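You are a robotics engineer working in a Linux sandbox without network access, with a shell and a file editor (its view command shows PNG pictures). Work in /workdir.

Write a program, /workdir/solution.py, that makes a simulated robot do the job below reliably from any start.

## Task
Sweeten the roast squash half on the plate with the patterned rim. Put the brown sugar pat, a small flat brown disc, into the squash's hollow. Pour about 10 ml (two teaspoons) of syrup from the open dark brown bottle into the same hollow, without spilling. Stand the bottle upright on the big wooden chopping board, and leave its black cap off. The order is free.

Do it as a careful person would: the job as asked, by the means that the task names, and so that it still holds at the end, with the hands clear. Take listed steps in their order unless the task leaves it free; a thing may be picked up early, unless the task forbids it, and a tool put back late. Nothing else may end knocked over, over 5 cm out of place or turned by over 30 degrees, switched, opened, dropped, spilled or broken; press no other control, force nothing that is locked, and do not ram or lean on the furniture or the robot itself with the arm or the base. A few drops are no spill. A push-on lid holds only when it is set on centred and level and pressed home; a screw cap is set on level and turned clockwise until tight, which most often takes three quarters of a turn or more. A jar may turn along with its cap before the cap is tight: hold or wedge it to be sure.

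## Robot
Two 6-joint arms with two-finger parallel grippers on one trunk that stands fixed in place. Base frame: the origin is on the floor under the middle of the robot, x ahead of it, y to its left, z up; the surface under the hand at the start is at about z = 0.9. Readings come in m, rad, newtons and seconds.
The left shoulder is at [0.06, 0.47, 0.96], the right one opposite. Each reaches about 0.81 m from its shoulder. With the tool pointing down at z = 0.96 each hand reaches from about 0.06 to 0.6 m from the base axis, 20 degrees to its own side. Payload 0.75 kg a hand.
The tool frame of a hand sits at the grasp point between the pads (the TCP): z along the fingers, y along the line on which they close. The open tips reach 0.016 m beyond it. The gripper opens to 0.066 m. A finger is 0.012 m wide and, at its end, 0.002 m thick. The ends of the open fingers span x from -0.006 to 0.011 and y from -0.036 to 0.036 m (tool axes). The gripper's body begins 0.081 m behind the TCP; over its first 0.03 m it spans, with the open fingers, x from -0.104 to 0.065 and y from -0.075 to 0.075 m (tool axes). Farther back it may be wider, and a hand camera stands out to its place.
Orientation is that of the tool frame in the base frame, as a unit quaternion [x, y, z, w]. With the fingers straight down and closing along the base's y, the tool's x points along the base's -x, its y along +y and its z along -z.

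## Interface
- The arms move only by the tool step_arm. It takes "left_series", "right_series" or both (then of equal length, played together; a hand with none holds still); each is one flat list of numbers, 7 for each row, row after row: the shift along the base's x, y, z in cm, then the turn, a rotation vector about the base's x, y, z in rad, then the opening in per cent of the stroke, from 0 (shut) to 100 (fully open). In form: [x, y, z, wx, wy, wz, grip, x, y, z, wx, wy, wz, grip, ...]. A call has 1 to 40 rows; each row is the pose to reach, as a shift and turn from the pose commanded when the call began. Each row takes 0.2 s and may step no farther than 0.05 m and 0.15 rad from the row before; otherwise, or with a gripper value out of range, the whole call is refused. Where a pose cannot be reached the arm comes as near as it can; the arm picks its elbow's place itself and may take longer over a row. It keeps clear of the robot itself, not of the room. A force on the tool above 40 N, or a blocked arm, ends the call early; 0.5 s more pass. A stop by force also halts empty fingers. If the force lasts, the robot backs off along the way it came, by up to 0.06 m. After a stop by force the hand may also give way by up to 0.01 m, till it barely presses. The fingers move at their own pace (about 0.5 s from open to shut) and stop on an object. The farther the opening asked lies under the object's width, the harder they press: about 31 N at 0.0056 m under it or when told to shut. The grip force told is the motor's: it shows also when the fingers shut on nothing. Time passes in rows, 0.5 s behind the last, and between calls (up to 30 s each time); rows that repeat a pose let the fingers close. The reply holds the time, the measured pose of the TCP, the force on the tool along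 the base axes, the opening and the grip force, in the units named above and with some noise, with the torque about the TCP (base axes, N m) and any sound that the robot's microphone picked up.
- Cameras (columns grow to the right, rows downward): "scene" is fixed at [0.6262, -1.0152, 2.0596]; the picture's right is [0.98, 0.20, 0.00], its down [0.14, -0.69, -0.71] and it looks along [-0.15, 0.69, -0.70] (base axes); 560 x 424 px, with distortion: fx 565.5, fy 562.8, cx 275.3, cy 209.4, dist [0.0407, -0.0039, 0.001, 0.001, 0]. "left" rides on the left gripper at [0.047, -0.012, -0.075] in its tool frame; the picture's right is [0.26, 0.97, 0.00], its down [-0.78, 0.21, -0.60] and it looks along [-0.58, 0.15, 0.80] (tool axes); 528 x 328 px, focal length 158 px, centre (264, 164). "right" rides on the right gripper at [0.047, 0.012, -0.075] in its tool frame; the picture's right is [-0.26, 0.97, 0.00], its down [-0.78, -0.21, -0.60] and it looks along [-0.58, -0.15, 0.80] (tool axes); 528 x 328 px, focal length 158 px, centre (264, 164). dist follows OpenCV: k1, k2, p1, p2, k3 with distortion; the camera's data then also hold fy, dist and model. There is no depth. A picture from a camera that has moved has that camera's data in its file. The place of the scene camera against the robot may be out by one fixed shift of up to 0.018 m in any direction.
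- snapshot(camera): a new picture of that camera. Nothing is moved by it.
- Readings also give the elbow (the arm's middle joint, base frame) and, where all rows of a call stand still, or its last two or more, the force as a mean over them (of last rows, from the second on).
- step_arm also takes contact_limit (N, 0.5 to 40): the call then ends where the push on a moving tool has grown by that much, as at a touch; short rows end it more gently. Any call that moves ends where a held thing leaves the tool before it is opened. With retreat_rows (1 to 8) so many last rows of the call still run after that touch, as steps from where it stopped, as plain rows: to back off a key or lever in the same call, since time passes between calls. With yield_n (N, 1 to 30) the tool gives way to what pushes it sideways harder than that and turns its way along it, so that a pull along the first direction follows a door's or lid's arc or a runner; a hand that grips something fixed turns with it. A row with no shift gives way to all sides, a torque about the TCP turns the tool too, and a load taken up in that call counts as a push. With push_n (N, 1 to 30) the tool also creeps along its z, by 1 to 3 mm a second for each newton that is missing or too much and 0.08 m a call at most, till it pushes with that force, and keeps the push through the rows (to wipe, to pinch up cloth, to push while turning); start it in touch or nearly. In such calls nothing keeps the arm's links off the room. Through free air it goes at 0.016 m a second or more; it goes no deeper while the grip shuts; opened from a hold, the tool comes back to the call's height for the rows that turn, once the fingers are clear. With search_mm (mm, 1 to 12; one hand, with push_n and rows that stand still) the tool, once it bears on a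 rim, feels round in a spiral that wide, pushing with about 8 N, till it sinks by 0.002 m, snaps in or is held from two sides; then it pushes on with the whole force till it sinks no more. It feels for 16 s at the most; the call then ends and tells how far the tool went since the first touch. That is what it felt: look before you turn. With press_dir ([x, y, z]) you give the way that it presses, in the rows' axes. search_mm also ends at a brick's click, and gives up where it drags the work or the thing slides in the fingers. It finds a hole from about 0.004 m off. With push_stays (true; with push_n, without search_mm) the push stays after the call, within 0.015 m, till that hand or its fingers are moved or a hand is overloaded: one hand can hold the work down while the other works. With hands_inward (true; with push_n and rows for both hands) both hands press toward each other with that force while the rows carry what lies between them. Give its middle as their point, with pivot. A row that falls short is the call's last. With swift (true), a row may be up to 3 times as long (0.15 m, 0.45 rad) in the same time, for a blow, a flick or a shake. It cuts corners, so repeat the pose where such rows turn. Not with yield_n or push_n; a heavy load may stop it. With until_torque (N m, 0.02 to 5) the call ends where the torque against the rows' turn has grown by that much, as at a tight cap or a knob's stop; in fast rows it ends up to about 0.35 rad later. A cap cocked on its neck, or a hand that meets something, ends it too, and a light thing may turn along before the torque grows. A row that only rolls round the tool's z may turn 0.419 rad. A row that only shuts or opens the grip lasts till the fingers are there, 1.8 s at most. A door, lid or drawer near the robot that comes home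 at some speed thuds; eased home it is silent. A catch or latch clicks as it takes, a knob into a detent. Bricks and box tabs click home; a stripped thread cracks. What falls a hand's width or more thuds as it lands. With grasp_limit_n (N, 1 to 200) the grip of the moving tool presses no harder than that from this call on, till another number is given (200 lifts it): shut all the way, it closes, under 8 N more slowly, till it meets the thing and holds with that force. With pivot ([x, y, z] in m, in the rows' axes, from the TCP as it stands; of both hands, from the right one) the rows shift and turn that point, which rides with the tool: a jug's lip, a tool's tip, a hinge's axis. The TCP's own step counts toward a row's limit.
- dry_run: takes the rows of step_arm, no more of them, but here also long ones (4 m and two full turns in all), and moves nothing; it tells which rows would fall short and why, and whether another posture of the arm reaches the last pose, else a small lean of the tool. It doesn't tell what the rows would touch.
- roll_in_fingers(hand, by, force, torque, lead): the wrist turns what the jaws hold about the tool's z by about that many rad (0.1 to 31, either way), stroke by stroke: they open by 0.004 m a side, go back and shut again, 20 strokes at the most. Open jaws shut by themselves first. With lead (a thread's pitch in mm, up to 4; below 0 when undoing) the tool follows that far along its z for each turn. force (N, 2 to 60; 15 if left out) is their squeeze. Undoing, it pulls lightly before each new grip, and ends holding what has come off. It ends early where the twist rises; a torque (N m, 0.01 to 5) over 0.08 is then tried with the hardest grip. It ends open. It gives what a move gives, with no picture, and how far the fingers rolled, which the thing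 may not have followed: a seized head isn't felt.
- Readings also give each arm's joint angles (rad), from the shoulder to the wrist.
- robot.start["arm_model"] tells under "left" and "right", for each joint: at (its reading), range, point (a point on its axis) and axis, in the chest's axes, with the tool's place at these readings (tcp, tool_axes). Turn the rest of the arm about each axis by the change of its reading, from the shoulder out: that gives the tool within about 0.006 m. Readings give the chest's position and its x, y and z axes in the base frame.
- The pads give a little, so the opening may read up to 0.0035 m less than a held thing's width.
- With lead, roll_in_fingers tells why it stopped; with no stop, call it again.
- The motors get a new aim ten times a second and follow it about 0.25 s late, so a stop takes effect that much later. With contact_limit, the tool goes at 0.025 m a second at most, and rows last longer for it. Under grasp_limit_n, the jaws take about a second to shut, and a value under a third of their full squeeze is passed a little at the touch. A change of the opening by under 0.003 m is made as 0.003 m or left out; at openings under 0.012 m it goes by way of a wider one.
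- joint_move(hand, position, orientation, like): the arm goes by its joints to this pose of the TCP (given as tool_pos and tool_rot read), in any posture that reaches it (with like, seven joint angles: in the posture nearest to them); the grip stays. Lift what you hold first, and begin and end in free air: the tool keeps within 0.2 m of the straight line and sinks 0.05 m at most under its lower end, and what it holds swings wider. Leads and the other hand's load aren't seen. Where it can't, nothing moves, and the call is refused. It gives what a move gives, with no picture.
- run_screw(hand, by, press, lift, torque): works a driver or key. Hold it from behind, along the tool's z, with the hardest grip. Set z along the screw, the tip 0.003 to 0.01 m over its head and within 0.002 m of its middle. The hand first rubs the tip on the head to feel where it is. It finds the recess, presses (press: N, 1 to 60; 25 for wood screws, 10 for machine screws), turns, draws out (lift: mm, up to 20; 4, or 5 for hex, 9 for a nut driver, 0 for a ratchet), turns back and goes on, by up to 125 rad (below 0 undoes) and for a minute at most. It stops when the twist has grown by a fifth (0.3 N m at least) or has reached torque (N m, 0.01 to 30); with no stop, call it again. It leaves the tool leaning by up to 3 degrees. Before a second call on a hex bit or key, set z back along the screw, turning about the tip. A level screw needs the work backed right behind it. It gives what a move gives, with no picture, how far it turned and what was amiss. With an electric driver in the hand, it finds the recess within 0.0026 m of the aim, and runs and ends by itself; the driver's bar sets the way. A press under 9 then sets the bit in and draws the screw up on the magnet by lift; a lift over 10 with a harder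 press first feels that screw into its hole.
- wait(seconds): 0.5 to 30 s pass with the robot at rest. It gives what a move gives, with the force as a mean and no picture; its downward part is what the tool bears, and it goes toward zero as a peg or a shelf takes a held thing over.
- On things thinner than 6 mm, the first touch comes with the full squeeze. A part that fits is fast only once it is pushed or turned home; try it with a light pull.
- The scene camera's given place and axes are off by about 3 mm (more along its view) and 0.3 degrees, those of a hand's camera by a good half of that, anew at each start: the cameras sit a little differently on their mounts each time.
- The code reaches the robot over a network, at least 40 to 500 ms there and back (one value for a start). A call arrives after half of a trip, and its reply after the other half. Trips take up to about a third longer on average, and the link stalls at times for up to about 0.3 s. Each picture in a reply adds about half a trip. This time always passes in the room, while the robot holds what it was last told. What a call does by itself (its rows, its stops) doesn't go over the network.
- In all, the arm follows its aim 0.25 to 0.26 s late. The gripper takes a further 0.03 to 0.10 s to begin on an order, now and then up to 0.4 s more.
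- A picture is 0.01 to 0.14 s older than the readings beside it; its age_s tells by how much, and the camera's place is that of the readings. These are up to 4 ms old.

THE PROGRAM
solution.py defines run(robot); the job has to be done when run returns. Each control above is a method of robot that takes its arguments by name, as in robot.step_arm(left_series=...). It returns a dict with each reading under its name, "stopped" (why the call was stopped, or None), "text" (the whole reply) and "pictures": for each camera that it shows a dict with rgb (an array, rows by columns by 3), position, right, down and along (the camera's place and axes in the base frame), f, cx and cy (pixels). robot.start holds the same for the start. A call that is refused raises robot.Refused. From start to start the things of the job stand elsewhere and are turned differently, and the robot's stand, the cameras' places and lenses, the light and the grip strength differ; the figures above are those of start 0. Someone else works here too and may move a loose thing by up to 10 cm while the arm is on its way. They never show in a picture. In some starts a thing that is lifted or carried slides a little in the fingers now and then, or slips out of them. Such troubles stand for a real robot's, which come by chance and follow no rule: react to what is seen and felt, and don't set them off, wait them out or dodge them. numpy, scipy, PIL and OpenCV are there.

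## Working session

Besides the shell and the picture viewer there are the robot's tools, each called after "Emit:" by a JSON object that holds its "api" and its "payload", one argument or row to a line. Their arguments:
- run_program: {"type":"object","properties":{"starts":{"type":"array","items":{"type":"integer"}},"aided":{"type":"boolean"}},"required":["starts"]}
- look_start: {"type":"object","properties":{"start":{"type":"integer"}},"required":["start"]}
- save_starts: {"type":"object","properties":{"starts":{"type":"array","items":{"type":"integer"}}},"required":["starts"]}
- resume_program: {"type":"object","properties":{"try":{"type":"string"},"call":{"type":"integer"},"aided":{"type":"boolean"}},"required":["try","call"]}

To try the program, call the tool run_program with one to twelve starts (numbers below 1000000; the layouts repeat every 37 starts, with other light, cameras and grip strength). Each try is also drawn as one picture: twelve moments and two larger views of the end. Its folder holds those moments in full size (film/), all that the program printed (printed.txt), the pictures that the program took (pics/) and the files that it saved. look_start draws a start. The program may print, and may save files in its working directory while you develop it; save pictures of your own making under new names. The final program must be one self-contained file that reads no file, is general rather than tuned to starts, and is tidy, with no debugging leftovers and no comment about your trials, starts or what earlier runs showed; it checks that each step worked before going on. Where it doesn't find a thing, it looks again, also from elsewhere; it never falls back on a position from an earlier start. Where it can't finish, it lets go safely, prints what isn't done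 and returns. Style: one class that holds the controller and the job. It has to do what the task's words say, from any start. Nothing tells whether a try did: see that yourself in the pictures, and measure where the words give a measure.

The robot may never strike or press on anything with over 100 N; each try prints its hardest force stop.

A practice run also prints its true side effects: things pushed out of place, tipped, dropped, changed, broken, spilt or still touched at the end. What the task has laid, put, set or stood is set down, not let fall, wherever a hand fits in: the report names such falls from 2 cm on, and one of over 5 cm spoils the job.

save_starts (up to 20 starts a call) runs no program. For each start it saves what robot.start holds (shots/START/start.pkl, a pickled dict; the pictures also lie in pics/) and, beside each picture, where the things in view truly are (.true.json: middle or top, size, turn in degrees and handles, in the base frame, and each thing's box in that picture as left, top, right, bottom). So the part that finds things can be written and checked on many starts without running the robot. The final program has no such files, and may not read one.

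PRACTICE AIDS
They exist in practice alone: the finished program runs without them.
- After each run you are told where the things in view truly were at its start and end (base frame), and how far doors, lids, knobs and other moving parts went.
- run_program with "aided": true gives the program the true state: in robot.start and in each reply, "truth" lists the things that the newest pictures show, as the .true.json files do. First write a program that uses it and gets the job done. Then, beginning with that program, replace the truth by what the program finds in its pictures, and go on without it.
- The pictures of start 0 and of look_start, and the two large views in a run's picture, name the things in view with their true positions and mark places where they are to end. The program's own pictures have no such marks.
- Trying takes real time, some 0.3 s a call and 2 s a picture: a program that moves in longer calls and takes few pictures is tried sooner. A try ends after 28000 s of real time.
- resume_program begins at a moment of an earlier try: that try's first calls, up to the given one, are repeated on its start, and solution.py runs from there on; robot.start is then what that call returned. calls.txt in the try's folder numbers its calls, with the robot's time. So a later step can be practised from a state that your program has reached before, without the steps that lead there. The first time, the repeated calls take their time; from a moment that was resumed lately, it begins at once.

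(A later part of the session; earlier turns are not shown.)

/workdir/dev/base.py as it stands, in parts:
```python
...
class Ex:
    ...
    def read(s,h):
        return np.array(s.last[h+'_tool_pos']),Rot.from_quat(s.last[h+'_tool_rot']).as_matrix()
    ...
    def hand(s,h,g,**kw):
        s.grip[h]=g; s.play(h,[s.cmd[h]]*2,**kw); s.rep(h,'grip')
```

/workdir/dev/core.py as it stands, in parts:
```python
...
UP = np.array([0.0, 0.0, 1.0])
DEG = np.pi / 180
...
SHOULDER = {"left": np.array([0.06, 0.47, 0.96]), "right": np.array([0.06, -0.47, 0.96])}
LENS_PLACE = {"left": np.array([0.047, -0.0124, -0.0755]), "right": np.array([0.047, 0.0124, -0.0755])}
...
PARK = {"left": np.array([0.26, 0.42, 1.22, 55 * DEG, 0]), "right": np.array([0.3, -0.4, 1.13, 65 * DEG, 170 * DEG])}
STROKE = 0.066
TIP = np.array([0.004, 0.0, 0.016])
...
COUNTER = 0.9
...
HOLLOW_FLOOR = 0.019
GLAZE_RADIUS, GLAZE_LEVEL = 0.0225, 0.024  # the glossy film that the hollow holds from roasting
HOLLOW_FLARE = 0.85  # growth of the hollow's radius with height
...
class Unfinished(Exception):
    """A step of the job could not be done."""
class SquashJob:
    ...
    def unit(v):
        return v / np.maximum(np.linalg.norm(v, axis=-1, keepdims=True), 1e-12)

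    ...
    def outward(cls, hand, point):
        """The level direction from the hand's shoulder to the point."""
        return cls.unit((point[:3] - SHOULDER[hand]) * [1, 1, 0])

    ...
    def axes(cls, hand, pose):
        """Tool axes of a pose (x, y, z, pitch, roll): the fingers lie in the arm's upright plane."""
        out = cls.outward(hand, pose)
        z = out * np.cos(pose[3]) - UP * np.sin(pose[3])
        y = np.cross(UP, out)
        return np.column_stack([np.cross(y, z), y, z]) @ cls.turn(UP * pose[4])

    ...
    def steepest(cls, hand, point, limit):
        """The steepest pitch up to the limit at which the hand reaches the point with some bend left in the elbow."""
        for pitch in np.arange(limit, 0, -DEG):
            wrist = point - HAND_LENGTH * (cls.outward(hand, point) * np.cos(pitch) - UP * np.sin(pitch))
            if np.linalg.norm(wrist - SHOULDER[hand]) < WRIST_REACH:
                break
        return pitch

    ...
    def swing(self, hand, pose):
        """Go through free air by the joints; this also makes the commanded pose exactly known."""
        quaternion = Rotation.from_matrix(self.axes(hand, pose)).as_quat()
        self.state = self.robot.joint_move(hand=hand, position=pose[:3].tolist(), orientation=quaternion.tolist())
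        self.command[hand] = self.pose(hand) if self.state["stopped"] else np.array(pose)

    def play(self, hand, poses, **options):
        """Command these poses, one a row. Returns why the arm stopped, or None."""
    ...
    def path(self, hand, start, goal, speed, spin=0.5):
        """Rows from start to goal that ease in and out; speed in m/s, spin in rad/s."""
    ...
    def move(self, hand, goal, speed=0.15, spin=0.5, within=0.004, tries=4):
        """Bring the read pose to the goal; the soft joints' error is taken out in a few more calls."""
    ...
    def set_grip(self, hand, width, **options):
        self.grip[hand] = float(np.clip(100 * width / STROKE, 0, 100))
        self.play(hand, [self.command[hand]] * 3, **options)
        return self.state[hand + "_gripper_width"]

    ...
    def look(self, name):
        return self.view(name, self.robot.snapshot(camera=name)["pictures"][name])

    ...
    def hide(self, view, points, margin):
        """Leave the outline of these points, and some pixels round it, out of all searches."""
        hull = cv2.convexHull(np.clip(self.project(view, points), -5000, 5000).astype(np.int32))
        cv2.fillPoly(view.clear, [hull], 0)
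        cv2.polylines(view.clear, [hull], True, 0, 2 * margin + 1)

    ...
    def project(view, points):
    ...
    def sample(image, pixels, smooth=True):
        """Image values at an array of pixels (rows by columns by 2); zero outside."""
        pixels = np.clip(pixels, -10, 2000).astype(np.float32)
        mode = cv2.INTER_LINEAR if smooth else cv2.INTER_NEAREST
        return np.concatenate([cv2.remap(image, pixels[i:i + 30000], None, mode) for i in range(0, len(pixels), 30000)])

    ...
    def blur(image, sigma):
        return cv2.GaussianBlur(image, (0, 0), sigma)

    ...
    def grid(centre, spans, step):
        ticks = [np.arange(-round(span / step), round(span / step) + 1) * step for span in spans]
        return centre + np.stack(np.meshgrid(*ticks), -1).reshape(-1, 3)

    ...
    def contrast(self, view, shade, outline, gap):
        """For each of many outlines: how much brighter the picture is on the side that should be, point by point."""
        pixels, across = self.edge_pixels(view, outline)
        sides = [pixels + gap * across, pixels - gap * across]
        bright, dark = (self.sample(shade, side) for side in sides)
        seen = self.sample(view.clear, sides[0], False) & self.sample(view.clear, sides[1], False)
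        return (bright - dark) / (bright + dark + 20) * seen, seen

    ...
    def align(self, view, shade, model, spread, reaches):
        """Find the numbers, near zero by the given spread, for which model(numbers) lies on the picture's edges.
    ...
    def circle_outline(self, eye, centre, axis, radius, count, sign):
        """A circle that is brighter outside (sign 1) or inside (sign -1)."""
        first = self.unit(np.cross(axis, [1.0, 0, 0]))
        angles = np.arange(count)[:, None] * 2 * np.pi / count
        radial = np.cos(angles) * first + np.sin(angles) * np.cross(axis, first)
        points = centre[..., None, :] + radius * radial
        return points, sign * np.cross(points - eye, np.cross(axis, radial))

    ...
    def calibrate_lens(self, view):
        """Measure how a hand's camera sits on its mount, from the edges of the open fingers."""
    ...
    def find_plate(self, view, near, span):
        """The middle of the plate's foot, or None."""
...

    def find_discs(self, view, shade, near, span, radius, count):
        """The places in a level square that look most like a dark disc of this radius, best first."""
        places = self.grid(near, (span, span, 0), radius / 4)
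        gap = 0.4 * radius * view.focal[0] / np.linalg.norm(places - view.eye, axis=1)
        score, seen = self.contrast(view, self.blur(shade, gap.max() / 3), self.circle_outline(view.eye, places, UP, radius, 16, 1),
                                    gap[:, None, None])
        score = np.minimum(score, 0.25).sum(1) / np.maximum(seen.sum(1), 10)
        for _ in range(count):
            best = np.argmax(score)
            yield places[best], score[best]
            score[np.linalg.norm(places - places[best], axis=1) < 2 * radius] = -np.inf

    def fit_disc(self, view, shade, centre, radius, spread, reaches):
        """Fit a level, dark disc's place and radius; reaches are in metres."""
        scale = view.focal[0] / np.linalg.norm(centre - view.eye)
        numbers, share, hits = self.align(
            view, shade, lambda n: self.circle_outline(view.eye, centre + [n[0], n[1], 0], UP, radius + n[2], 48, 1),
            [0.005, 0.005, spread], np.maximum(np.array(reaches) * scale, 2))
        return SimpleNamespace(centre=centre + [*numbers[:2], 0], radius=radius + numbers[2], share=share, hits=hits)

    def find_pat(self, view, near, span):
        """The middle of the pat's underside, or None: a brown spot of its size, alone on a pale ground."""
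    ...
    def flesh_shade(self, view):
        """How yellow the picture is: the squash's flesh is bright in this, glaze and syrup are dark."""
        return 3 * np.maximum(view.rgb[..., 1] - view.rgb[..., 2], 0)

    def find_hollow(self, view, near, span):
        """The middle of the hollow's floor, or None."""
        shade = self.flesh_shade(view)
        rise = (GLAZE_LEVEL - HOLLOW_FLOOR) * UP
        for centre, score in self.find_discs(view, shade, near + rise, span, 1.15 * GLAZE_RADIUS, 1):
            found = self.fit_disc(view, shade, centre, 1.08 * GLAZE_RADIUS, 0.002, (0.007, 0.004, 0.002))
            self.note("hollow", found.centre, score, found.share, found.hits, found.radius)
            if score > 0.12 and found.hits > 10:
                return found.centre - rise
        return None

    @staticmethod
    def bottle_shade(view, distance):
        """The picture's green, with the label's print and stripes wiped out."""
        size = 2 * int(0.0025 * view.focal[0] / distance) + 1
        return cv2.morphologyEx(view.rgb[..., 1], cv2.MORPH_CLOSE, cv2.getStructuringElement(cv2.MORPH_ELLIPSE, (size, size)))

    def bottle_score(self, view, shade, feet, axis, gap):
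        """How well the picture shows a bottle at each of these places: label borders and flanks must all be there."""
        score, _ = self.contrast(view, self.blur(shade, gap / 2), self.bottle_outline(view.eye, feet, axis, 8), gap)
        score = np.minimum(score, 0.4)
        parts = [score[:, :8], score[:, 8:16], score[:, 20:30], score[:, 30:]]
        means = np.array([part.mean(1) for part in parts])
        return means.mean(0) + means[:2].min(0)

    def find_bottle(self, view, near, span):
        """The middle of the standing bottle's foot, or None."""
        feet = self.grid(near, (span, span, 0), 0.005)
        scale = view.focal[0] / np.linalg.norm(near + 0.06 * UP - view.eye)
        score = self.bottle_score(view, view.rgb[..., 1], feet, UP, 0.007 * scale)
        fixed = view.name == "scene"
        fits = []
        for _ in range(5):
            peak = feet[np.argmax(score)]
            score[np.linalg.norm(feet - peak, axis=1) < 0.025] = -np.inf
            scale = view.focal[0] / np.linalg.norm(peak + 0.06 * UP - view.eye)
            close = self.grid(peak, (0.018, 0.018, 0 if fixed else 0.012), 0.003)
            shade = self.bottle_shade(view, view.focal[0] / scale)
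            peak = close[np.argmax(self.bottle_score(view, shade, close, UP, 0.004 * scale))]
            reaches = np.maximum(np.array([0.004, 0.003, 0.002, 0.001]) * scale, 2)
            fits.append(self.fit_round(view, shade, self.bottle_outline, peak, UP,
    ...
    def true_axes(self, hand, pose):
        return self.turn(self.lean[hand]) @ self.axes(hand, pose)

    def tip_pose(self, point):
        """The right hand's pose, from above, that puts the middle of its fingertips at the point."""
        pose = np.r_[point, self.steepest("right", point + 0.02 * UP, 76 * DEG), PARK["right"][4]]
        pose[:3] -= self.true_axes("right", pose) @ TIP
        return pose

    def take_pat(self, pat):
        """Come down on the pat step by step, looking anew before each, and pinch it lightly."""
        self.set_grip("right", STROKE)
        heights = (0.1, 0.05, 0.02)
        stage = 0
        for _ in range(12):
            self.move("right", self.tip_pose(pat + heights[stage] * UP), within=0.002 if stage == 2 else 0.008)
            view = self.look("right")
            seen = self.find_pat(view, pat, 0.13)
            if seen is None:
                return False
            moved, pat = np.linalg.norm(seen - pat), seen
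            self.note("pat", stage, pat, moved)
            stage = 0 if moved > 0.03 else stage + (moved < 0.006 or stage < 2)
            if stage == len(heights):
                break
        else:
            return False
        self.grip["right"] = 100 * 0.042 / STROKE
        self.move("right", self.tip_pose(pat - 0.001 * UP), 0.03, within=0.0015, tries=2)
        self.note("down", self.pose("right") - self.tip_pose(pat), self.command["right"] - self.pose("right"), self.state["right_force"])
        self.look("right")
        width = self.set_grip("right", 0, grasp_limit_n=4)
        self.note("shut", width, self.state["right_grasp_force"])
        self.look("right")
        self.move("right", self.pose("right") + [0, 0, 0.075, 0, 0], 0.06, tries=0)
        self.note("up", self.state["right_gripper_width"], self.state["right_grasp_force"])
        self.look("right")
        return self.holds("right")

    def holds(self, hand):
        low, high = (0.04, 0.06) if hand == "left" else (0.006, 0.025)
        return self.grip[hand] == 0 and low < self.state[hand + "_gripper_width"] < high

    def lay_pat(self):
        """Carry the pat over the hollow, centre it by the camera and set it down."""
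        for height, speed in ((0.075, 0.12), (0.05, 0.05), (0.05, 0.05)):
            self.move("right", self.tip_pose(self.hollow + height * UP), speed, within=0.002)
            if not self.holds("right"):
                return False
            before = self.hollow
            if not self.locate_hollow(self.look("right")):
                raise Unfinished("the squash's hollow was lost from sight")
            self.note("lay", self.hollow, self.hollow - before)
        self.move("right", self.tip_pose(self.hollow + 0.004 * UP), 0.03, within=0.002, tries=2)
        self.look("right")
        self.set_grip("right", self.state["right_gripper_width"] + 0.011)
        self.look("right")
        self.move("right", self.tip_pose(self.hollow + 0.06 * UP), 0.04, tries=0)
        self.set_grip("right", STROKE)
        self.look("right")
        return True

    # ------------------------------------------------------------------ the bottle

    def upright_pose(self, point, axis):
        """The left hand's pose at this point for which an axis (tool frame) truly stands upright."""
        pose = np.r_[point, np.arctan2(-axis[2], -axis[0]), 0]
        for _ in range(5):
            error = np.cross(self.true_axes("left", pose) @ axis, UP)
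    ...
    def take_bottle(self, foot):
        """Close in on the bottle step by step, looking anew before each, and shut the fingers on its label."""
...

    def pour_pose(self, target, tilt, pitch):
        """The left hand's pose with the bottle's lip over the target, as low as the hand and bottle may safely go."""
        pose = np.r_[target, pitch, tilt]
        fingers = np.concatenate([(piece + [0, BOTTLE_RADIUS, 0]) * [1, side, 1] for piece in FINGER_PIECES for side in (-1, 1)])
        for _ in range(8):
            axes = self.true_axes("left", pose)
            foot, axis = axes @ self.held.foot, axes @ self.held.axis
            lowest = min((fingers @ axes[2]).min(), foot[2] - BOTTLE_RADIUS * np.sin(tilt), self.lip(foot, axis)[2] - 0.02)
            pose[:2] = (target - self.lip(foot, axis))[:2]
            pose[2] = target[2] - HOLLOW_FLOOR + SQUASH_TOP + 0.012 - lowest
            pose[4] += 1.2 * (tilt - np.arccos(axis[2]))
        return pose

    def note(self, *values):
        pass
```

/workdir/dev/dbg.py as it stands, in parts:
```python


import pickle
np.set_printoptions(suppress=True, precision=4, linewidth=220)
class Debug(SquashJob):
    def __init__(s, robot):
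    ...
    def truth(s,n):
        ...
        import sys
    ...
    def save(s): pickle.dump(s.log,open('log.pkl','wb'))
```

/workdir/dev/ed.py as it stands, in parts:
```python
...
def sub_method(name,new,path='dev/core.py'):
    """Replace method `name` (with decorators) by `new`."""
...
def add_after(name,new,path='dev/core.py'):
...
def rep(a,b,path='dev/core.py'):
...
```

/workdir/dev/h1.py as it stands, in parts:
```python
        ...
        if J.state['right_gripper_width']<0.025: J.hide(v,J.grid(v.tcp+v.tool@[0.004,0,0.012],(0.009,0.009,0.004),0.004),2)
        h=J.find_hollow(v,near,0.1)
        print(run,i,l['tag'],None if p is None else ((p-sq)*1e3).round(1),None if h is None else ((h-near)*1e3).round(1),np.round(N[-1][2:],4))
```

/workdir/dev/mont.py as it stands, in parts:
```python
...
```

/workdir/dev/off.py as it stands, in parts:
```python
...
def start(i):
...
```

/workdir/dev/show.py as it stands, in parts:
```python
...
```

```bash
cd /workdir && python3 - <<'E'
import sys; sys.path.insert(0,'dev')
from ed import *
sub_method('find_discs','')
sub_method('fit_disc','')
sub_method('find_hollow','''
    def find_hollow(self, view, near, span):
        """The middle of the hollow's floor, or None: a dark disc with yellow flesh round it."""
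        shade, rise = self.flesh_shade(view), (GLAZE_LEVEL - HOLLOW_FLOOR) * UP
        scale = view.focal[0] / np.linalg.norm(near - view.eye)
        places = self.grid(near + rise, (span, span, 0), 0.004)
        score, seen = self.contrast(view, self.blur(shade, 0.002 * scale),
                                    self.circle_outline(view.eye, places, UP, 1.15 * GLAZE_RADIUS, 24, 1), 0.006 * scale)
        place = places[np.argmax(np.minimum(score, 0.3).sum(1) / np.maximum(seen.sum(1), 14))]
        numbers, share, hits = self.align(
            view, shade, lambda n: self.circle_outline(view.eye, place + [n[0], n[1], 0], UP, 1.05 * GLAZE_RADIUS + n[2], 48, 1),
            [0.005, 0.005, 0.002], np.maximum(np.array([0.006, 0.004, 0.003]) * scale, 2))
        place = place + [*numbers[:2], 0]
        pixels = self.project(view, self.circle_outline(view.eye, place + 0.009 * UP, UP, 0.035, 48, 1)[0])[None]
        red, green, blue = self.sample(view.rgb, pixels)[self.sample(view.clear, pixels, False) > 0].T
        yellow = np.sum(green - blue > 0.25 * red)
        self.note("hollow", place, share, hits, numbers[2], yellow, len(red))
        return place - rise if share > 0.45 and hits > 14 and yellow > 0.7 * len(red) else None

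    def locate_hollow(self, view):
        """Bring the places of the plate and the hollow up to date from a view of the right hand."""
        plate = self.find_plate(view, self.plate, 0.12)
        if plate is not None:
            self.hollow, self.plate = self.hollow + plate - self.plate, plate
        hollow = self.find_hollow(view, self.hollow, 0.02)
        if hollow is None:
            hollow = self.find_hollow(view, np.r_[self.plate[:2], self.hollow[2]], 0.07)
        if hollow is not None:
            self.hollow = hollow
        return hollow is not None

    def pool_volume(self, view):
        """The millilitres of syrup in the hollow, from how wide the pool has spread up the flaring wall."""
        centre = self.hollow + (GLAZE_LEVEL - HOLLOW_FLOOR) * UP
        (_, _, depth), share, _ = self.align(
            view, self.flesh_shade(view),
            lambda n: self.circle_outline(view.eye, centre + n + 0.002 * UP, UP, GLAZE_RADIUS + HOLLOW_FLARE * (n[2] + 0.002), 96, 1),
            [0.001, 0.001, 0.004], (8, 5, 3, 2, 2))
        radius = GLAZE_RADIUS + HOLLOW_FLARE * (depth + 0.002)
        return 1e6 * np.pi * (radius ** 3 - GLAZE_RADIUS ** 3) / (3 * HOLLOW_FLARE) if share > 0.3 else None
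''')
add_after('move','''
    def touch_down(self, hand, depth):
        """Lower the hand by at most this depth till it bears on something. Returns whether it does."""
        lowest = self.pose(hand)[2] - depth
        for _ in range(8):
            height = self.pose(hand)[2]
            rows = [self.command[hand] - [0, 0, drop, 0, 0] for drop in np.arange(0.001, height - lowest + 0.004, 0.001)]
            stopped = rows and self.play(hand, rows, contact_limit=4)
            self.note("touch", stopped, height, self.pose(hand)[2], self.state[hand + "_force"])
            if not stopped:
                return False
            if height - self.pose(hand)[2] < 0.0008:
                return True
        return False
''')
sub_method('take_pat','''
    def take_pat(self, pat):
        """Come down on the pat step by step, looking anew before each, and pinch it lightly."""
        self.set_grip("right", STROKE)
        heights = (0.1, 0.05, 0.018)
        stage = 0
        for _ in range(12):
            self.move("right", self.tip_pose(pat + heights[stage] * UP), within=0.002 if stage == 2 else 0.008)
            seen = self.find_pat(self.look("right"), pat, 0.13)
            if seen is None:
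                return False
            moved, pat = np.linalg.norm(seen - pat), seen
            self.note("pat", stage, pat, moved)
            stage = 0 if moved > 0.03 else stage + (moved < 0.005 or stage < 2)
            if stage == len(heights):
                break
        else:
            return False
        self.grip["right"] = 100 * 0.042 / STROKE
        self.move("right", self.tip_pose(pat + 0.01 * UP), 0.03, within=0.0015, tries=2)
        self.touch_down("right", 0.022)
        self.note("down", self.pose("right") - self.tip_pose(pat), self.state["right_force"])
        self.play("right", [self.command["right"] + [0, 0, 0.002, 0, 0]])
        self.note("eased", self.pose("right") - self.tip_pose(pat), self.state["right_force"])
        self.look("right")
        width = self.set_grip("right", 0, grasp_limit_n=4)
        self.note("shut", width, self.state["right_grasp_force"])
        self.move("right", self.pose("right") + [0, 0, 0.042, 0, 0], 0.06, tries=0)
        self.note("up", self.state["right_gripper_width"], self.state["right_grasp_force"])
        self.look("right")
        return self.holds("right")
''')
sub_method('lay_pat','''
    def lay_pat(self):
        """Carry the pat over the hollow, centre it by the camera and set it down. False if it slipped away."""
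        aside = (self.pose("right")[:3] - self.hollow) * [1, 1, 0]
        if np.linalg.norm(aside) > 0.12:
            self.move("right", self.tip_pose(self.hollow + 0.1 * self.unit(aside) + 0.047 * UP), 0.1, tries=0)
        for _ in range(6):
            if not self.holds("right"):
                return False
            self.move("right", self.tip_pose(self.hollow + 0.047 * UP), 0.08, within=0.002)
            view, before = self.look("right"), self.hollow
            self.hide(view, self.grid(view.tcp + view.tool @ (TIP - 0.004 * UP), (0.009, 0.009, 0.0045), 0.0045), 2)
            if not self.locate_hollow(view):
                raise Unfinished("the squash's hollow was lost from sight")
            self.note("lay", self.hollow, self.hollow - before)
            if np.linalg.norm(self.hollow - before) < 0.004:
                break
        self.move("right", self.tip_pose(self.hollow + 0.008 * UP), 0.03, within=0.002, tries=2)
        self.look("right")
        self.set_grip("right", self.state["right_gripper_width"] + 0.008)
        self.move("right", self.tip_pose(self.hollow + 0.06 * UP), 0.04, tries=0)
        self.set_grip("right", STROKE)
        self.look("right")
        return True
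''')
add_after('pour_pose','''
    def watch_pose(self, back, height, pitch):
        """A pose of the right hand that has its camera this far behind and above the hollow."""
        pose = np.r_[self.hollow - back * self.outward("right", self.hollow) + height * UP, pitch, PARK["right"][4]]
        pose[:3] -= self.axes("right", pose) @ LENS_PLACE["right"]
        return pose
''')
E
cat > dev/exp5.py <<'E'
def run(robot):
    e=Debug(robot)
    sq=np.array(e.truth('squash')['top'])
    try:
        for h in SHOULDER: e.calibrate_lens(e.view(h,robot.start['pictures'][h]))
        v=e.view('scene',robot.start['pictures']['scene'])
        e.plate=e.find_plate(v,np.array([0.42,-0.05,COUNTER]),0.25); e.hollow=e.plate+HOLLOW_FLOOR*UP
        b=e.find_bottle(v,np.array([0.42,0.2,COUNTER]),0.2); pat=e.find_pat(v,np.array([0.42,-0.25,COUNTER]),0.32)
        e.swing('left',np.r_[0.34,0.47,1.17,25*DEG,170*DEG]); e.tag='survey'; e.look('left')
        for h in SHOULDER: e.swing(h,PARK[h])
        e.tag='park'; e.look('left'); e.tag=''
        e.move('right',e.watch_pose(0.15,0.25,35*DEG),tries=0); print(e.locate_hollow(e.look('right')),e.hollow-sq,e.lean['right']/DEG)
        print(e.take_pat(pat),e.truth('brown sugar pat'))
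        e.lay_pat(); print(e.truth('brown sugar pat'),e.truth('squash'))
        e.move('right',e.watch_pose(0.15,0.25,28*DEG),tries=1); e.tag='far'; e.locate_hollow(e.look('right')); e.tag=''
        print(e.take_bottle(b),e.held)
        target=e.hollow.copy()
        pitch=e.steepest('left',e.pour_pose(target,88*DEG,25*DEG)[:3],32*DEG); print('pitch',pitch/DEG)
        P=e.pour_pose(target,40*DEG,pitch); e.move('left',P+[0.02,0.02,0.015,0,0],0.1,tries=0)
        for t in(55,65,72):
            e.move('left',e.pour_pose(target,t*DEG,pitch),0.05,tries=1); e.tag=f't{t}'; e.look('right')
            T=e.truth('maple syrup bottle'); q=e.pose('left'); c=q[:3]+e.true_axes('left',q)@(e.held.foot+0.075*e.held.axis); off=c-np.array(T['centre']); print(t,T['tilt'],'off',off)
            target=np.array(e.truth('squash')['top'])+off
        e.move('left',e.pour_pose(target,74*DEG,pitch),0.05,tries=1)
        e.move('right',e.watch_pose(0.09,0.145,35*DEG),0.08,tries=1); e.tag='ref'; v=e.look('right'); e.locate_hollow(v); print('V0',e.pool_volume(v))
        e.tag='s'; e.look('scene')
    finally: e.save()
E
cat dev/core.py dev/dbg.py dev/exp5.py > solution.py; python3 -c "import ast;ast.parse(open('solution.py').read())"; sed -i 's/h=J.find_hollow(v,near,0.1)/h=J.find_hollow(v,near,0.07)/; s/np.round(N\[-1\]\[2:\],4))/np.round(N[-1][2:],4),J.__setattr__("hollow",h) or (None if h is None else J.pool_volume(v)))/' dev/h1.py; python3 dev/h1.py
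```

```text
011_start3 4 4park [  4.2  -0.3 -18.6] None [ 0.6042 29.     -0.0004 29.     42.    ] None
011_start3 11 11lay_pat [ -3.5   4.3 -19.3] [ 2.  -3.1  0. ] [ 0.68   17.      0.0015 19.     27.    ] 5.415842866023189
011_start3 12 12lay_pat None [-1.6  4.6  0. ] [ 1.     23.     -0.0014 24.     29.    ] -0.7428351575812654
011_start3 13 13lay_pat None [-1.7  2.   0. ] [ 0.6667 16.      0.0008 24.     28.    ] 0.04994110094227862
011_start3 16 16lay_pat [ -3.2   5.  -19.6] [-1.6 -0.7  0. ] [ 0.9167 44.      0.0011 34.     44.    ] 3.609004014744175
011_start3 23 23ref [ -1.8   3.3 -14.9] [-2.3 -0.4  0. ] [ 0.8333 40.      0.0014 38.     48.    ] 4.0438001508242065
011_start3 24 24t50 [ -2.    3.3 -15.1] [-2.3 -0.2  0. ] [ 0.8125 39.      0.0011 41.     48.    ] 3.5927009554028477
011_start3 27 27t70 [ -2.1   3.4 -15. ] [-2.4 -0.3  0. ] [ 0.7708 37.      0.0012 41.     48.    ] 3.7702385243284438
011_start13 4 4park [ -4.    1.8 -18.7] None [ 0.2917 14.      0.0014 28.     40.    ] None
011_start13 19 19ref [  5.2  -4.7 -18.2] None [ 0.4667  7.     -0.0005 25.     26.    ] None
011_start13 21 21t60 [  3.9  -5.9 -18.5] None [ 0.9231 12.     -0.0005 26.     28.    ] None
011_start13 24 24t76 [  4.1  -5.5 -18.4] None [ 0.2667  8.      0.0009 14.     34.    ] None
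006_start0 9 9ref [ -4.7   6.7 -17.9] None [ 0.6875 33.     -0.0004 24.     48.    ] None
006_start0 10 10r60 [ -4.9   6.6 -18. ] [ 0.4 -1.4  0. ] [ 0.625  30.     -0.0004 37.     48.    ] 0.8596888141840978
006_start0 28 28r98.0_0 [ -4.7   6.5 -18. ] None [ 0.75   36.     -0.0004 33.     48.    ] None
006_start0 29 29r98.0_1 [ -4.7   6.6 -18. ] [-0.1 -0.3  0. ] [ 0.7917 38.     -0.001  36.     48.    ] -0.0570836623789805
006_start0 30 30r99.0_0 [ -4.7   6.5 -18. ] [ 0.5 -0.3  0. ] [ 0.625 30.     0.    34.    48.   ] 1.5502854499712937
006_start0 31 31r99.0_1 [ -4.7   6.4 -18.1] [0.7 0.6 0. ] [ 0.6667 32.      0.0018 35.     48.    ] 4.596647819783626
006_start0 32 32r100.0_0 [ -4.7   6.5 -18. ] [1.2 0.8 0. ] [ 0.625  30.      0.0028 34.     48.    ] 6.499784656096195
006_start0 33 33r100.0_1 [ -4.8   6.4 -18.1] [1.6 2.  0. ] [ 0.75  36.     0.004 36.    48.   ] 9.065009782160331
006_start0 35 35end [ -4.8   6.4 -18. ] [1.7 2.8 0. ] [ 0.6667 32.      0.0047 39.     48.    ] 10.387448677446068
006_start0 36 36end [ -5.    6.7 -18.2] [1.9 2.8 0. ] [ 0.625  30.      0.0046 40.     48.    ] 9.856478830607086
```

```bash
cd /workdir && python3 - <<'E'
import sys; sys.path.insert(0,'dev')
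from ed import *
rep('''place + 0.009 * UP, UP, 0.035, 48, 1)[0])[None]
        red, green, blue = self.sample(view.rgb, pixels)[self.sample(view.clear, pixels, False) > 0].T
        yellow = np.sum(green - blue > 0.25 * red)
''','''place + 0.01 * UP, UP, 0.031, 48, 1)[0])[None]
        red, green, blue = self.sample(view.rgb, pixels)[self.sample(view.clear, pixels, False) > 0].T
        yellow = np.sum((blue < 0.5 * red) & (green - blue > 0.12 * red))
''')
E
python3 dev/h1.py | cut -c1-150 | sed 's/  */ /g'; cat dev/core.py dev/dbg.py dev/exp5.py > solution.py
```

```text
011_start3 4 4park [ 4.2 -0.3 -18.6] [0.9 1.2 0. ] [ 0.6042 29. -0.0004 45. 48. ] 0.7942916359919798
011_start3 11 11lay_pat [ -3.5 4.3 -19.3] [ 2. -3.1 0. ] [ 0.68 17. 0.0015 25. 26. ] 5.415842866023189
011_start3 12 12lay_pat None [-1.6 4.6 0. ] [ 1. 23. -0.0014 26. 26. ] -0.7428351575812654
011_start3 13 13lay_pat None [-1.7 2. 0. ] [ 0.6667 16. 0.0008 26. 26. ] 0.04994110094227862
011_start3 16 16lay_pat [ -3.2 5. -19.6] [-1.6 -0.7 0. ] [ 0.9167 44. 0.0011 48. 48. ] 3.609004014744175
011_start3 23 23ref [ -1.8 3.3 -14.9] [-2.3 -0.4 0. ] [ 0.8333 40. 0.0014 46. 48. ] 4.0438001508242065
011_start3 24 24t50 [ -2. 3.3 -15.1] [-2.3 -0.2 0. ] [ 0.8125 39. 0.0011 48. 48. ] 3.5927009554028477
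011_start3 27 27t70 [ -2.1 3.4 -15. ] [-2.4 -0.3 0. ] [ 0.7708 37. 0.0012 48. 48. ] 3.7702385243284438
011_start13 4 4park [ -4. 1.8 -18.7] None [ 0.2917 14. 0.0014 34. 44. ] None
011_start13 19 19ref [ 5.2 -4.7 -18.2] None [ 0.4667 7. -0.0005 24. 25. ] None
011_start13 21 21t60 [ 3.9 -5.9 -18.5] None [ 0.9231 12. -0.0005 29. 29. ] None
011_start13 24 24t76 [ 4.1 -5.5 -18.4] None [ 0.2667 8. 0.0009 29. 34. ] None
006_start0 9 9ref [ -4.7 6.7 -17.9] [ 0.4 -1. 0. ] [ 0.6875 33. -0.0004 36. 48. ] 0.7809328125393379
006_start0 10 10r60 [ -4.9 6.6 -18. ] [ 0.4 -1.4 0. ] [ 0.625 30. -0.0004 46. 48. ] 0.8596888141840978
006_start0 28 28r98.0_0 [ -4.7 6.5 -18. ] [ 0.7 -0.9 0. ] [ 0.75 36. -0.0004 38. 48. ] 0.8722533364800416
006_start0 29 29r98.0_1 [ -4.7 6.6 -18. ] [-0.1 -0.3 0. ] [ 0.7917 38. -0.001 40. 48. ] -0.0570836623789805
006_start0 30 30r99.0_0 [ -4.7 6.5 -18. ] [ 0.5 -0.3 0. ] [ 0.625 30. 0. 41. 48. ] 1.5502854499712937
006_start0 31 31r99.0_1 [ -4.7 6.4 -18.1] [0.7 0.6 0. ] [ 0.6667 32. 0.0018 41. 48. ] 4.596647819783626
006_start0 32 32r100.0_0 [ -4.7 6.5 -18. ] [1.2 0.8 0. ] [ 0.625 30. 0.0028 41. 48. ] 6.499784656096195
006_start0 33 33r100.0_1 [ -4.8 6.4 -18.1] [1.6 2. 0. ] [ 0.75 36. 0.004 45. 48. ] 9.065009782160331
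006_start0 35 35end [ -4.8 6.4 -18. ] [1.7 2.8 0. ] [ 0.6667 32. 0.0047 48. 48. ] 10.387448677446068
006_start0 36 36end [ -5. 6.7 -18.2] [1.9 2.8 0. ] [ 0.625 30. 0.0046 47. 48. ] 9.856478830607086
```

Emit:
{"api": "run_program", "payload": {
  "starts": [3,13],
  "aided": true
}}

```text
start 3: the program ran to its end; ended at 92 s after 76 calls; force stops 0; side effects: syrup bottle tipped; syrup bottle is still touched; picture: runs/012_start3/film.png
truly, at the start (base frame, m): brown sugar pat middle [0.259, -0.376, 0.905], turned -138.0 degrees; squash top [0.41, -0.15, 0.919], turned -90.0 degrees; maple syrup bottle middle [0.378, 0.108, 0.975], turned 90.0 degrees; roast squash half middle [0.406, -0.157, 0.927], turned -90.0 degrees; butcher block board middle [0.782, 0.398, 0.919], turned 85.0 degrees; patterned plate middle [0.41, -0.15, 0.913], turned -90.0 degrees; syrup bottle cap middle [0.45, 0.2, 0.909], turned -90.0 degrees; sign card middle [0.595, 0.271, 0.938], turned 84.0 degrees
truly, at the end (base frame, m): brown sugar pat middle [0.409, -0.15, 0.923], turned -119.0 degrees; squash top [0.41, -0.15, 0.919], turned -89.0 degrees; maple syrup bottle middle [0.485, -0.138, 1.02], turned 81.0 degrees; roast squash half middle [0.406, -0.157, 0.927], turned -89.0 degrees; butcher block board middle [0.782, 0.398, 0.919], turned 85.0 degrees; patterned plate middle [0.41, -0.15, 0.913], turned -90.0 degrees; mug middle [0.66, -0.21, 0.947], turned 110.0 degrees; tongs middle [0.686, -0.32, 0.915], turned 0.0 degrees; dial middle [0.825, -0.095, 0.948], turned to 0.0 degrees (shut 0.0, open 355.0); kitchen timer middle [0.825, -0.095, 0.917], turned -90.0 degrees; steel peppercorn cup middle [0.805, 0.01, 0.923], turned -90.0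 degrees; syrup bottle cap middle [0.45, 0.2, 0.909], turned -90.0 degrees; kitchen scale tare button middle [0.909, -0.08, 0.919], slid to -0.0 (shut 0.0, open 0.002); sign card middle [0.595, 0.271, 0.938], turned 84.0 degrees
truly, parts that move: pepper mill plunger slides from 0 (shut) to 16 (open) mm: -0 at the start, -0 to -0 on the way, -0 at the end; mill crank turns from 0 (shut) to 360 (open) degrees: 0 at the start, 0 to 0 on the way, 0 at the end; mill hatch turns from 0 (shut) to 40 (open) degrees: 0 at the start, 0 to 0 on the way, 0 at the end; top baking cabinet drawer slides from 0 (shut) to 475 (open) mm: 0 at the start, 0 to 0 on the way, 0 at the end; dial turns from 0 (shut) to 355 (open) degrees: 0 at the start, 0 to 0 on the way, 0 at the end; kitchen scale tare button slides from 0 (shut) to 2 (open) mm: -0 at the start, -0 to -0 on the way, -0 at the end; kettle switch turns from 0 (shut) to 14 (open) degrees: 0 at the start, 0 to 0 on the way, 0 at the end
pat 0 [ 0.2605 -0.3765  0.9   ] 0.0066
[20.1] spot [ 0.2605 -0.3755  0.9045] 0.0165 0.019 -0.92587626 0.2476868 0.20357549 0.7037 0.0 0.4136
[20.1] pat 1 [ 0.2604 -0.3759  0.9   ] 0.0006
[21.2] spot [ 0.2594 -0.3749  0.9045] 0.0171 0.0199 -1.1246544 0.25608373 0.23499238 0.7125 0.0 0.4592
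[21.2] pat 2 [ 0.2597 -0.3754  0.9   ] 0.0009
[24.8] touch stopped in row 9 (right hand): the force on the tool changed by as much as was asked; the commanded pose now lies on the row's line, as far along as the tool got 0.9243 0.9162 [3.0, 0.0, -1.9]
[25.8] touch stopped in row 2 (right hand): the force on the tool changed by as much as was asked; the commanded pose now lies on the row's line, as far along as the tool got 0.9162 0.9163 [3.4, 3.5, -2.6]
[25.8] down [0.0006 0.0009 0.0015 0.0018 0.0023] [3.4, 3.5, -2.6]
[26.6] eased [0.0001 0.0007 0.0016 0.0042 0.0028] [6.8, 3.5, -3.6]
[29.6] shut 0.0172 3.5
[31.2] up 0.0172 2.8
True {'name': 'brown sugar pat', 'centre': [0.258, -0.376, 0.942], 'size': [0.021, 0.018, 0.009], 'yaw': -137.0, 'tilt': 1, 'foot_top_z': [0.937, 0.947]}
[36.7] hollow [ 0.4081 -0.1459  0.9237] 1.0 22 -0.0009 25 25
[36.7] lay [ 0.4081 -0.1459  0.9187] [ 0.0002 -0.0021 -0.0045]
[41.0] hollow [ 0.4077 -0.146   0.9237] 0.9565 22 -0.0007 27 27
[41.0] lay [ 0.4077 -0.146   0.9187] [-0.0003 -0.0001  0.    ]
{'name': 'brown sugar pat', 'centre': [0.409, -0.15, 0.923], 'size': [0.021, 0.018, 0.009], 'yaw': -119.0, 'tilt': 0, 'foot_top_z': [0.919, 0.928]} {'name': 'squash', 'top': [0.41, -0.15, 0.919], 'size': [0.032, 0.032], 'yaw': -89.0}
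[54.3] hollow [ 0.4053 -0.1428  0.928 ] 0.7083 34 0.0013 40 48
[59.3] bottle 0 [0.3864 0.1143 0.8911] [-0.0006 -0.0003  0.0111] 0.0002 [ 1.5662 -2.195   0.    ]
[64.7] bottle 1 [0.3884 0.1102 0.8959] [-0.0013  0.0058 -0.0085] 0.0033 [ 0.4443 -2.8628  0.    ]
[68.8] bottle 2 [0.3869 0.1118 0.8961] [ 0.0016 -0.0027  0.001 ] 0.0007 [ 1.393  -2.2551  0.    ]
[71.6] bottle 3 [0.3863 0.1114 0.8966] [ 0.0016 -0.0002 -0.0019] 0.0011 [ 1.6066 -2.3619  0.    ]
[74.2] bottle 4 [0.3849 0.1114 0.8968] [ 0.0027  0.     -0.    ] 0.0019 [ 1.4576 -2.5151  0.    ]
[78.1] held 0.5556 40 [0.0454 0.0022 0.0204] [-0.8496 -0.0209 -0.527 ]
True namespace(foot=array([0.0454, 0.0022, 0.0204]), axis=array([-0.8496, -0.0209, -0.527 ]))
pitch 20.999999999999986
55 56 off [ 0.0043 -0.003  -0.0033]
65 66 off [ 0.0031 -0.0034 -0.0036]
72 74 off [ 0.0023 -0.003  -0.0048]
[91.8] hollow [ 0.4078 -0.1465  0.9281] 0.8542 41 0.0011 43 44
V0 3.5504925368455345

start 13: the program ran to its end; ended at 92 s after 78 calls; force stops 0; side effects: syrup bottle tipped; syrup bottle is still touched; picture: runs/012_start13/film.png
truly, at the start (base frame, m): brown sugar pat middle [0.486, -0.265, 0.905], turned 72.0 degrees; squash top [0.41, -0.05, 0.919], turned -90.0 degrees; maple syrup bottle middle [0.371, 0.22, 0.975], turned -165.0 degrees; roast squash half middle [0.406, -0.057, 0.927], turned -90.0 degrees; butcher block board middle [0.787, 0.448, 0.919], turned 180.0 degrees; patterned plate middle [0.41, -0.05, 0.913], turned -90.0 degrees; syrup bottle cap middle [0.45, 0.3, 0.909], turned -90.0 degrees; cinnamon stick middle [0.525, 0.257, 0.942], turned 174.0 degrees; cinnamon stick middle [0.528, 0.276, 0.942], turned 179.0 degrees; cinnamon stick middle [0.531, 0.295, 0.942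], turned -176.0 degrees; whole nutmeg middle [0.529, 0.356, 0.949], turned 168.0 degrees; nutmeg dish middle [0.529, 0.368, 0.949], turned 180.0 degrees; whole nutmeg middle [0.529, 0.38, 0.949], turned -172.0 degrees; tasting spoon middle [0.532, 0.493, 0.945], turned -87.0 degrees; mug middle [0.66, -0.11, 0.947], turned 110.0 degrees
truly, at the end (base frame, m): brown sugar pat middle [0.412, -0.046, 0.923], turned 96.0 degrees; squash top [0.41, -0.05, 0.919], turned -90.0 degrees; maple syrup bottle middle [0.482, -0.022, 1.008], turned 116.0 degrees; roast squash half middle [0.406, -0.057, 0.927], turned -90.0 degrees; butcher block board middle [0.787, 0.448, 0.919], turned 180.0 degrees; patterned plate middle [0.41, -0.05, 0.913], turned -90.0 degrees; mug middle [0.66, -0.11, 0.947], turned 110.0 degrees; tongs middle [0.686, -0.22, 0.915], turned 0.0 degrees; cinnamon stick middle [0.525, 0.257, 0.942], turned 174.0 degrees; cinnamon stick middle [0.528, 0.276, 0.942], turned 179.0 degrees; cinnamon stick middle [0.531, 0.295, 0.942], turned -176.0 degrees; dial middle [0.825, 0.005, 0.948], turned to 0.0 degrees (shut 0.0, open 355.0); kitchen timer middle [0.825, 0.005, 0.917], turned -90.0 degrees; steel peppercorn cup middle [0.805, 0.11, 0.923], turned -90.0 degrees; syrup bottle cap middle [0.45, 0.3, 0.909], turned -90.0 degrees; whole nutmeg middle [0.529, 0.356, 0.949], turned 168.0 degrees
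truly, parts that move: top baking cabinet drawer slides from 0 (shut) to 475 (open) mm: 0 at the start, 0 to 0 on the way, 0 at the end; toaster oven door turns from 0 (shut) to 88 (open) degrees: -0 at the start, -0 to -0 on the way, -0 at the end; dial turns from 0 (shut) to 355 (open) degrees: 0 at the start, 0 to 0 on the way, 0 at the end
2.8142
[21.8] spot [ 0.5045 -0.1405  0.9045] 0.0072 0.0251 -0.46578586 0.16963142 -0.059016883 0.531 0.0211 2.388
[21.8] pat 2 [ 0.4862 -0.2666  0.9   ] 0.0012
[25.3] touch stopped in row 9 (right hand): the force on the tool changed by as much as was asked; the commanded pose now lies on the row's line, as far along as the tool got 0.9238 0.9177 [-8.4, -3.2, -3.4]
[26.5] touch stopped in row 3 (right hand): the force on the tool changed by as much as was asked; the commanded pose now lies on the row's line, as far along as the tool got 0.9177 0.9177 [-2.7, -1.1, -1.7]
[26.5] down [-0.0027 -0.0018  0.0033  0.0116 -0.0005] [-2.7, -1.1, -1.7]
[27.2] eased [-0.0034 -0.0019  0.0033  0.0136 -0.0019] [-3.1, -1.5, -2.9]
[30.1] shut 0.0173 5.8
[31.6] up 0.017 6.6
True {'name': 'brown sugar pat', 'centre': [0.485, -0.266, 0.933], 'size': [0.021, 0.018, 0.009], 'yaw': 72.0, 'tilt': 1, 'foot_top_z': [0.928, 0.938]}
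[36.4] hollow [ 0.4096 -0.0537  0.9255] 1.0 19 -0.0008 25 25
[36.4] lay [ 0.4096 -0.0537  0.9205] [-0.0058  0.0006 -0.0001]
[40.6] hollow [ 0.4099 -0.0534  0.9254] 0.9565 22 -0.001 27 27
[40.6] lay [ 0.4099 -0.0534  0.9204] [ 0.0003  0.0003 -0.0002]
{'name': 'brown sugar pat', 'centre': [0.412, -0.046, 0.923], 'size': [0.021, 0.018, 0.009], 'yaw': 96.0, 'tilt': 0, 'foot_top_z': [0.919, 0.928]} {'name': 'squash', 'top': [0.41, -0.05, 0.919], 'size': [0.032, 0.032], 'yaw': -90.0}
[54.2] hollow [ 0.4155 -0.0531  0.9264] 0.8542 41 0.0011 38 48
[58.4] bottle 0 [0.3686 0.2185 0.8966] [-0.0071  0.0111  0.0052] 0.0046 [ 3.386  -0.3914  0.    ]
[60.7] bottle 1 [0.3824 0.2319 0.9044] [-0.0112 -0.0091 -0.0074] 0.0138 [ 1.1513 -0.4458  0.    ]
[63.9] bottle 1 [0.3794 0.2276 0.9043] [ 0.0023  0.0047 -0.0007] 0.0052 [ 1.0216 -0.6793  0.    ]
[68.0] bottle 2 [0.3794 0.2326 0.9045] [-0.0005 -0.0054 -0.0003] 0.0046 [1.8175 0.7696 0.    ]
[69.8] bottle 2 [0.3802 0.2332 0.9047] [-0.0011 -0.0005 -0.0004] 0.0011 [1.8373 1.3607 0.    ]
[72.4] bottle 3 [0.3791 0.2328 0.905 ] [ 0.0005  0.002  -0.0012] 0.0019 [2.0825 1.0241 0.    ]
[74.2] bottle 4 [0.3779 0.2324 0.9056] [ 0.001   0.0002 -0.0009] 0.0007 [2.5037 0.8675 0.    ]
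[78.1] held 0.76 57 [ 0.0463 -0.0004  0.0172] [-0.8895  0.0058 -0.4568]
True namespace(foot=array([ 0.0463, -0.0004,  0.0172]), axis=array([-0.8895,  0.0058, -0.4568]))
pitch 32.0
55 57 off [0.0043 0.0062 0.0052]
65 67 off [0.0041 0.0064 0.0053]
72 74 off [0.0037 0.0068 0.0053]
[91.9] hollow [ 0.4157 -0.0541  0.9258] 0.8958 43 0.001 44 48
V0 3.529502562126409
```

```bash
cd /workdir && python3 dev/show.py 4 0.9 012_start3:survey,far,t55,t65,t72,ref,1run,park 012_start13:survey,t55,t72,ref; tail -5 runs/012_start3/calls.txt | cut -c1-200
```

```text
72 88.2 s step_arm
73 91.0 s step_arm
74 91.8 s step_arm
75 91.8 s snapshot
76 92.2 s snapshotTraceback (most recent call last):
  File "/workdir/dev/show.py", line 11, in <module>
    lo,_,hi=t.partition('-'); sel+=list(range(int(lo),int(hi or lo)+1))
                                              ~~~^^^^
ValueError: invalid literal for int() with base 10: '1run'
```

View /workdir/dev/m0.png

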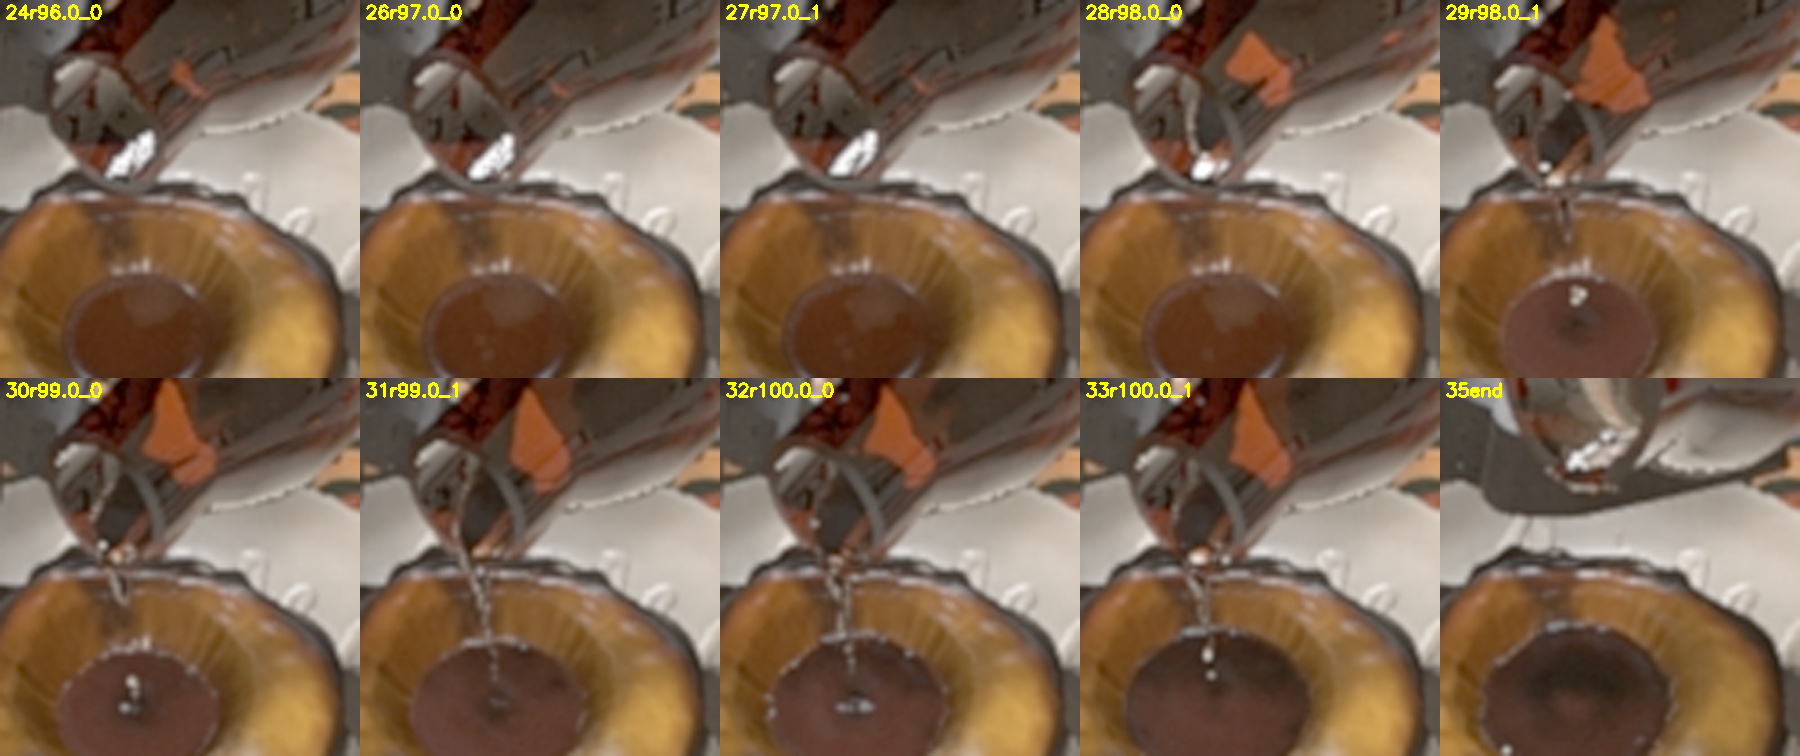

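```bash
cd /workdir && python3 dev/show.py 3 1.1 012_start3:survey,t55,t72,ref 012_start13:survey,t55,t65,t72,ref && echo ok
```

```text
ok
```

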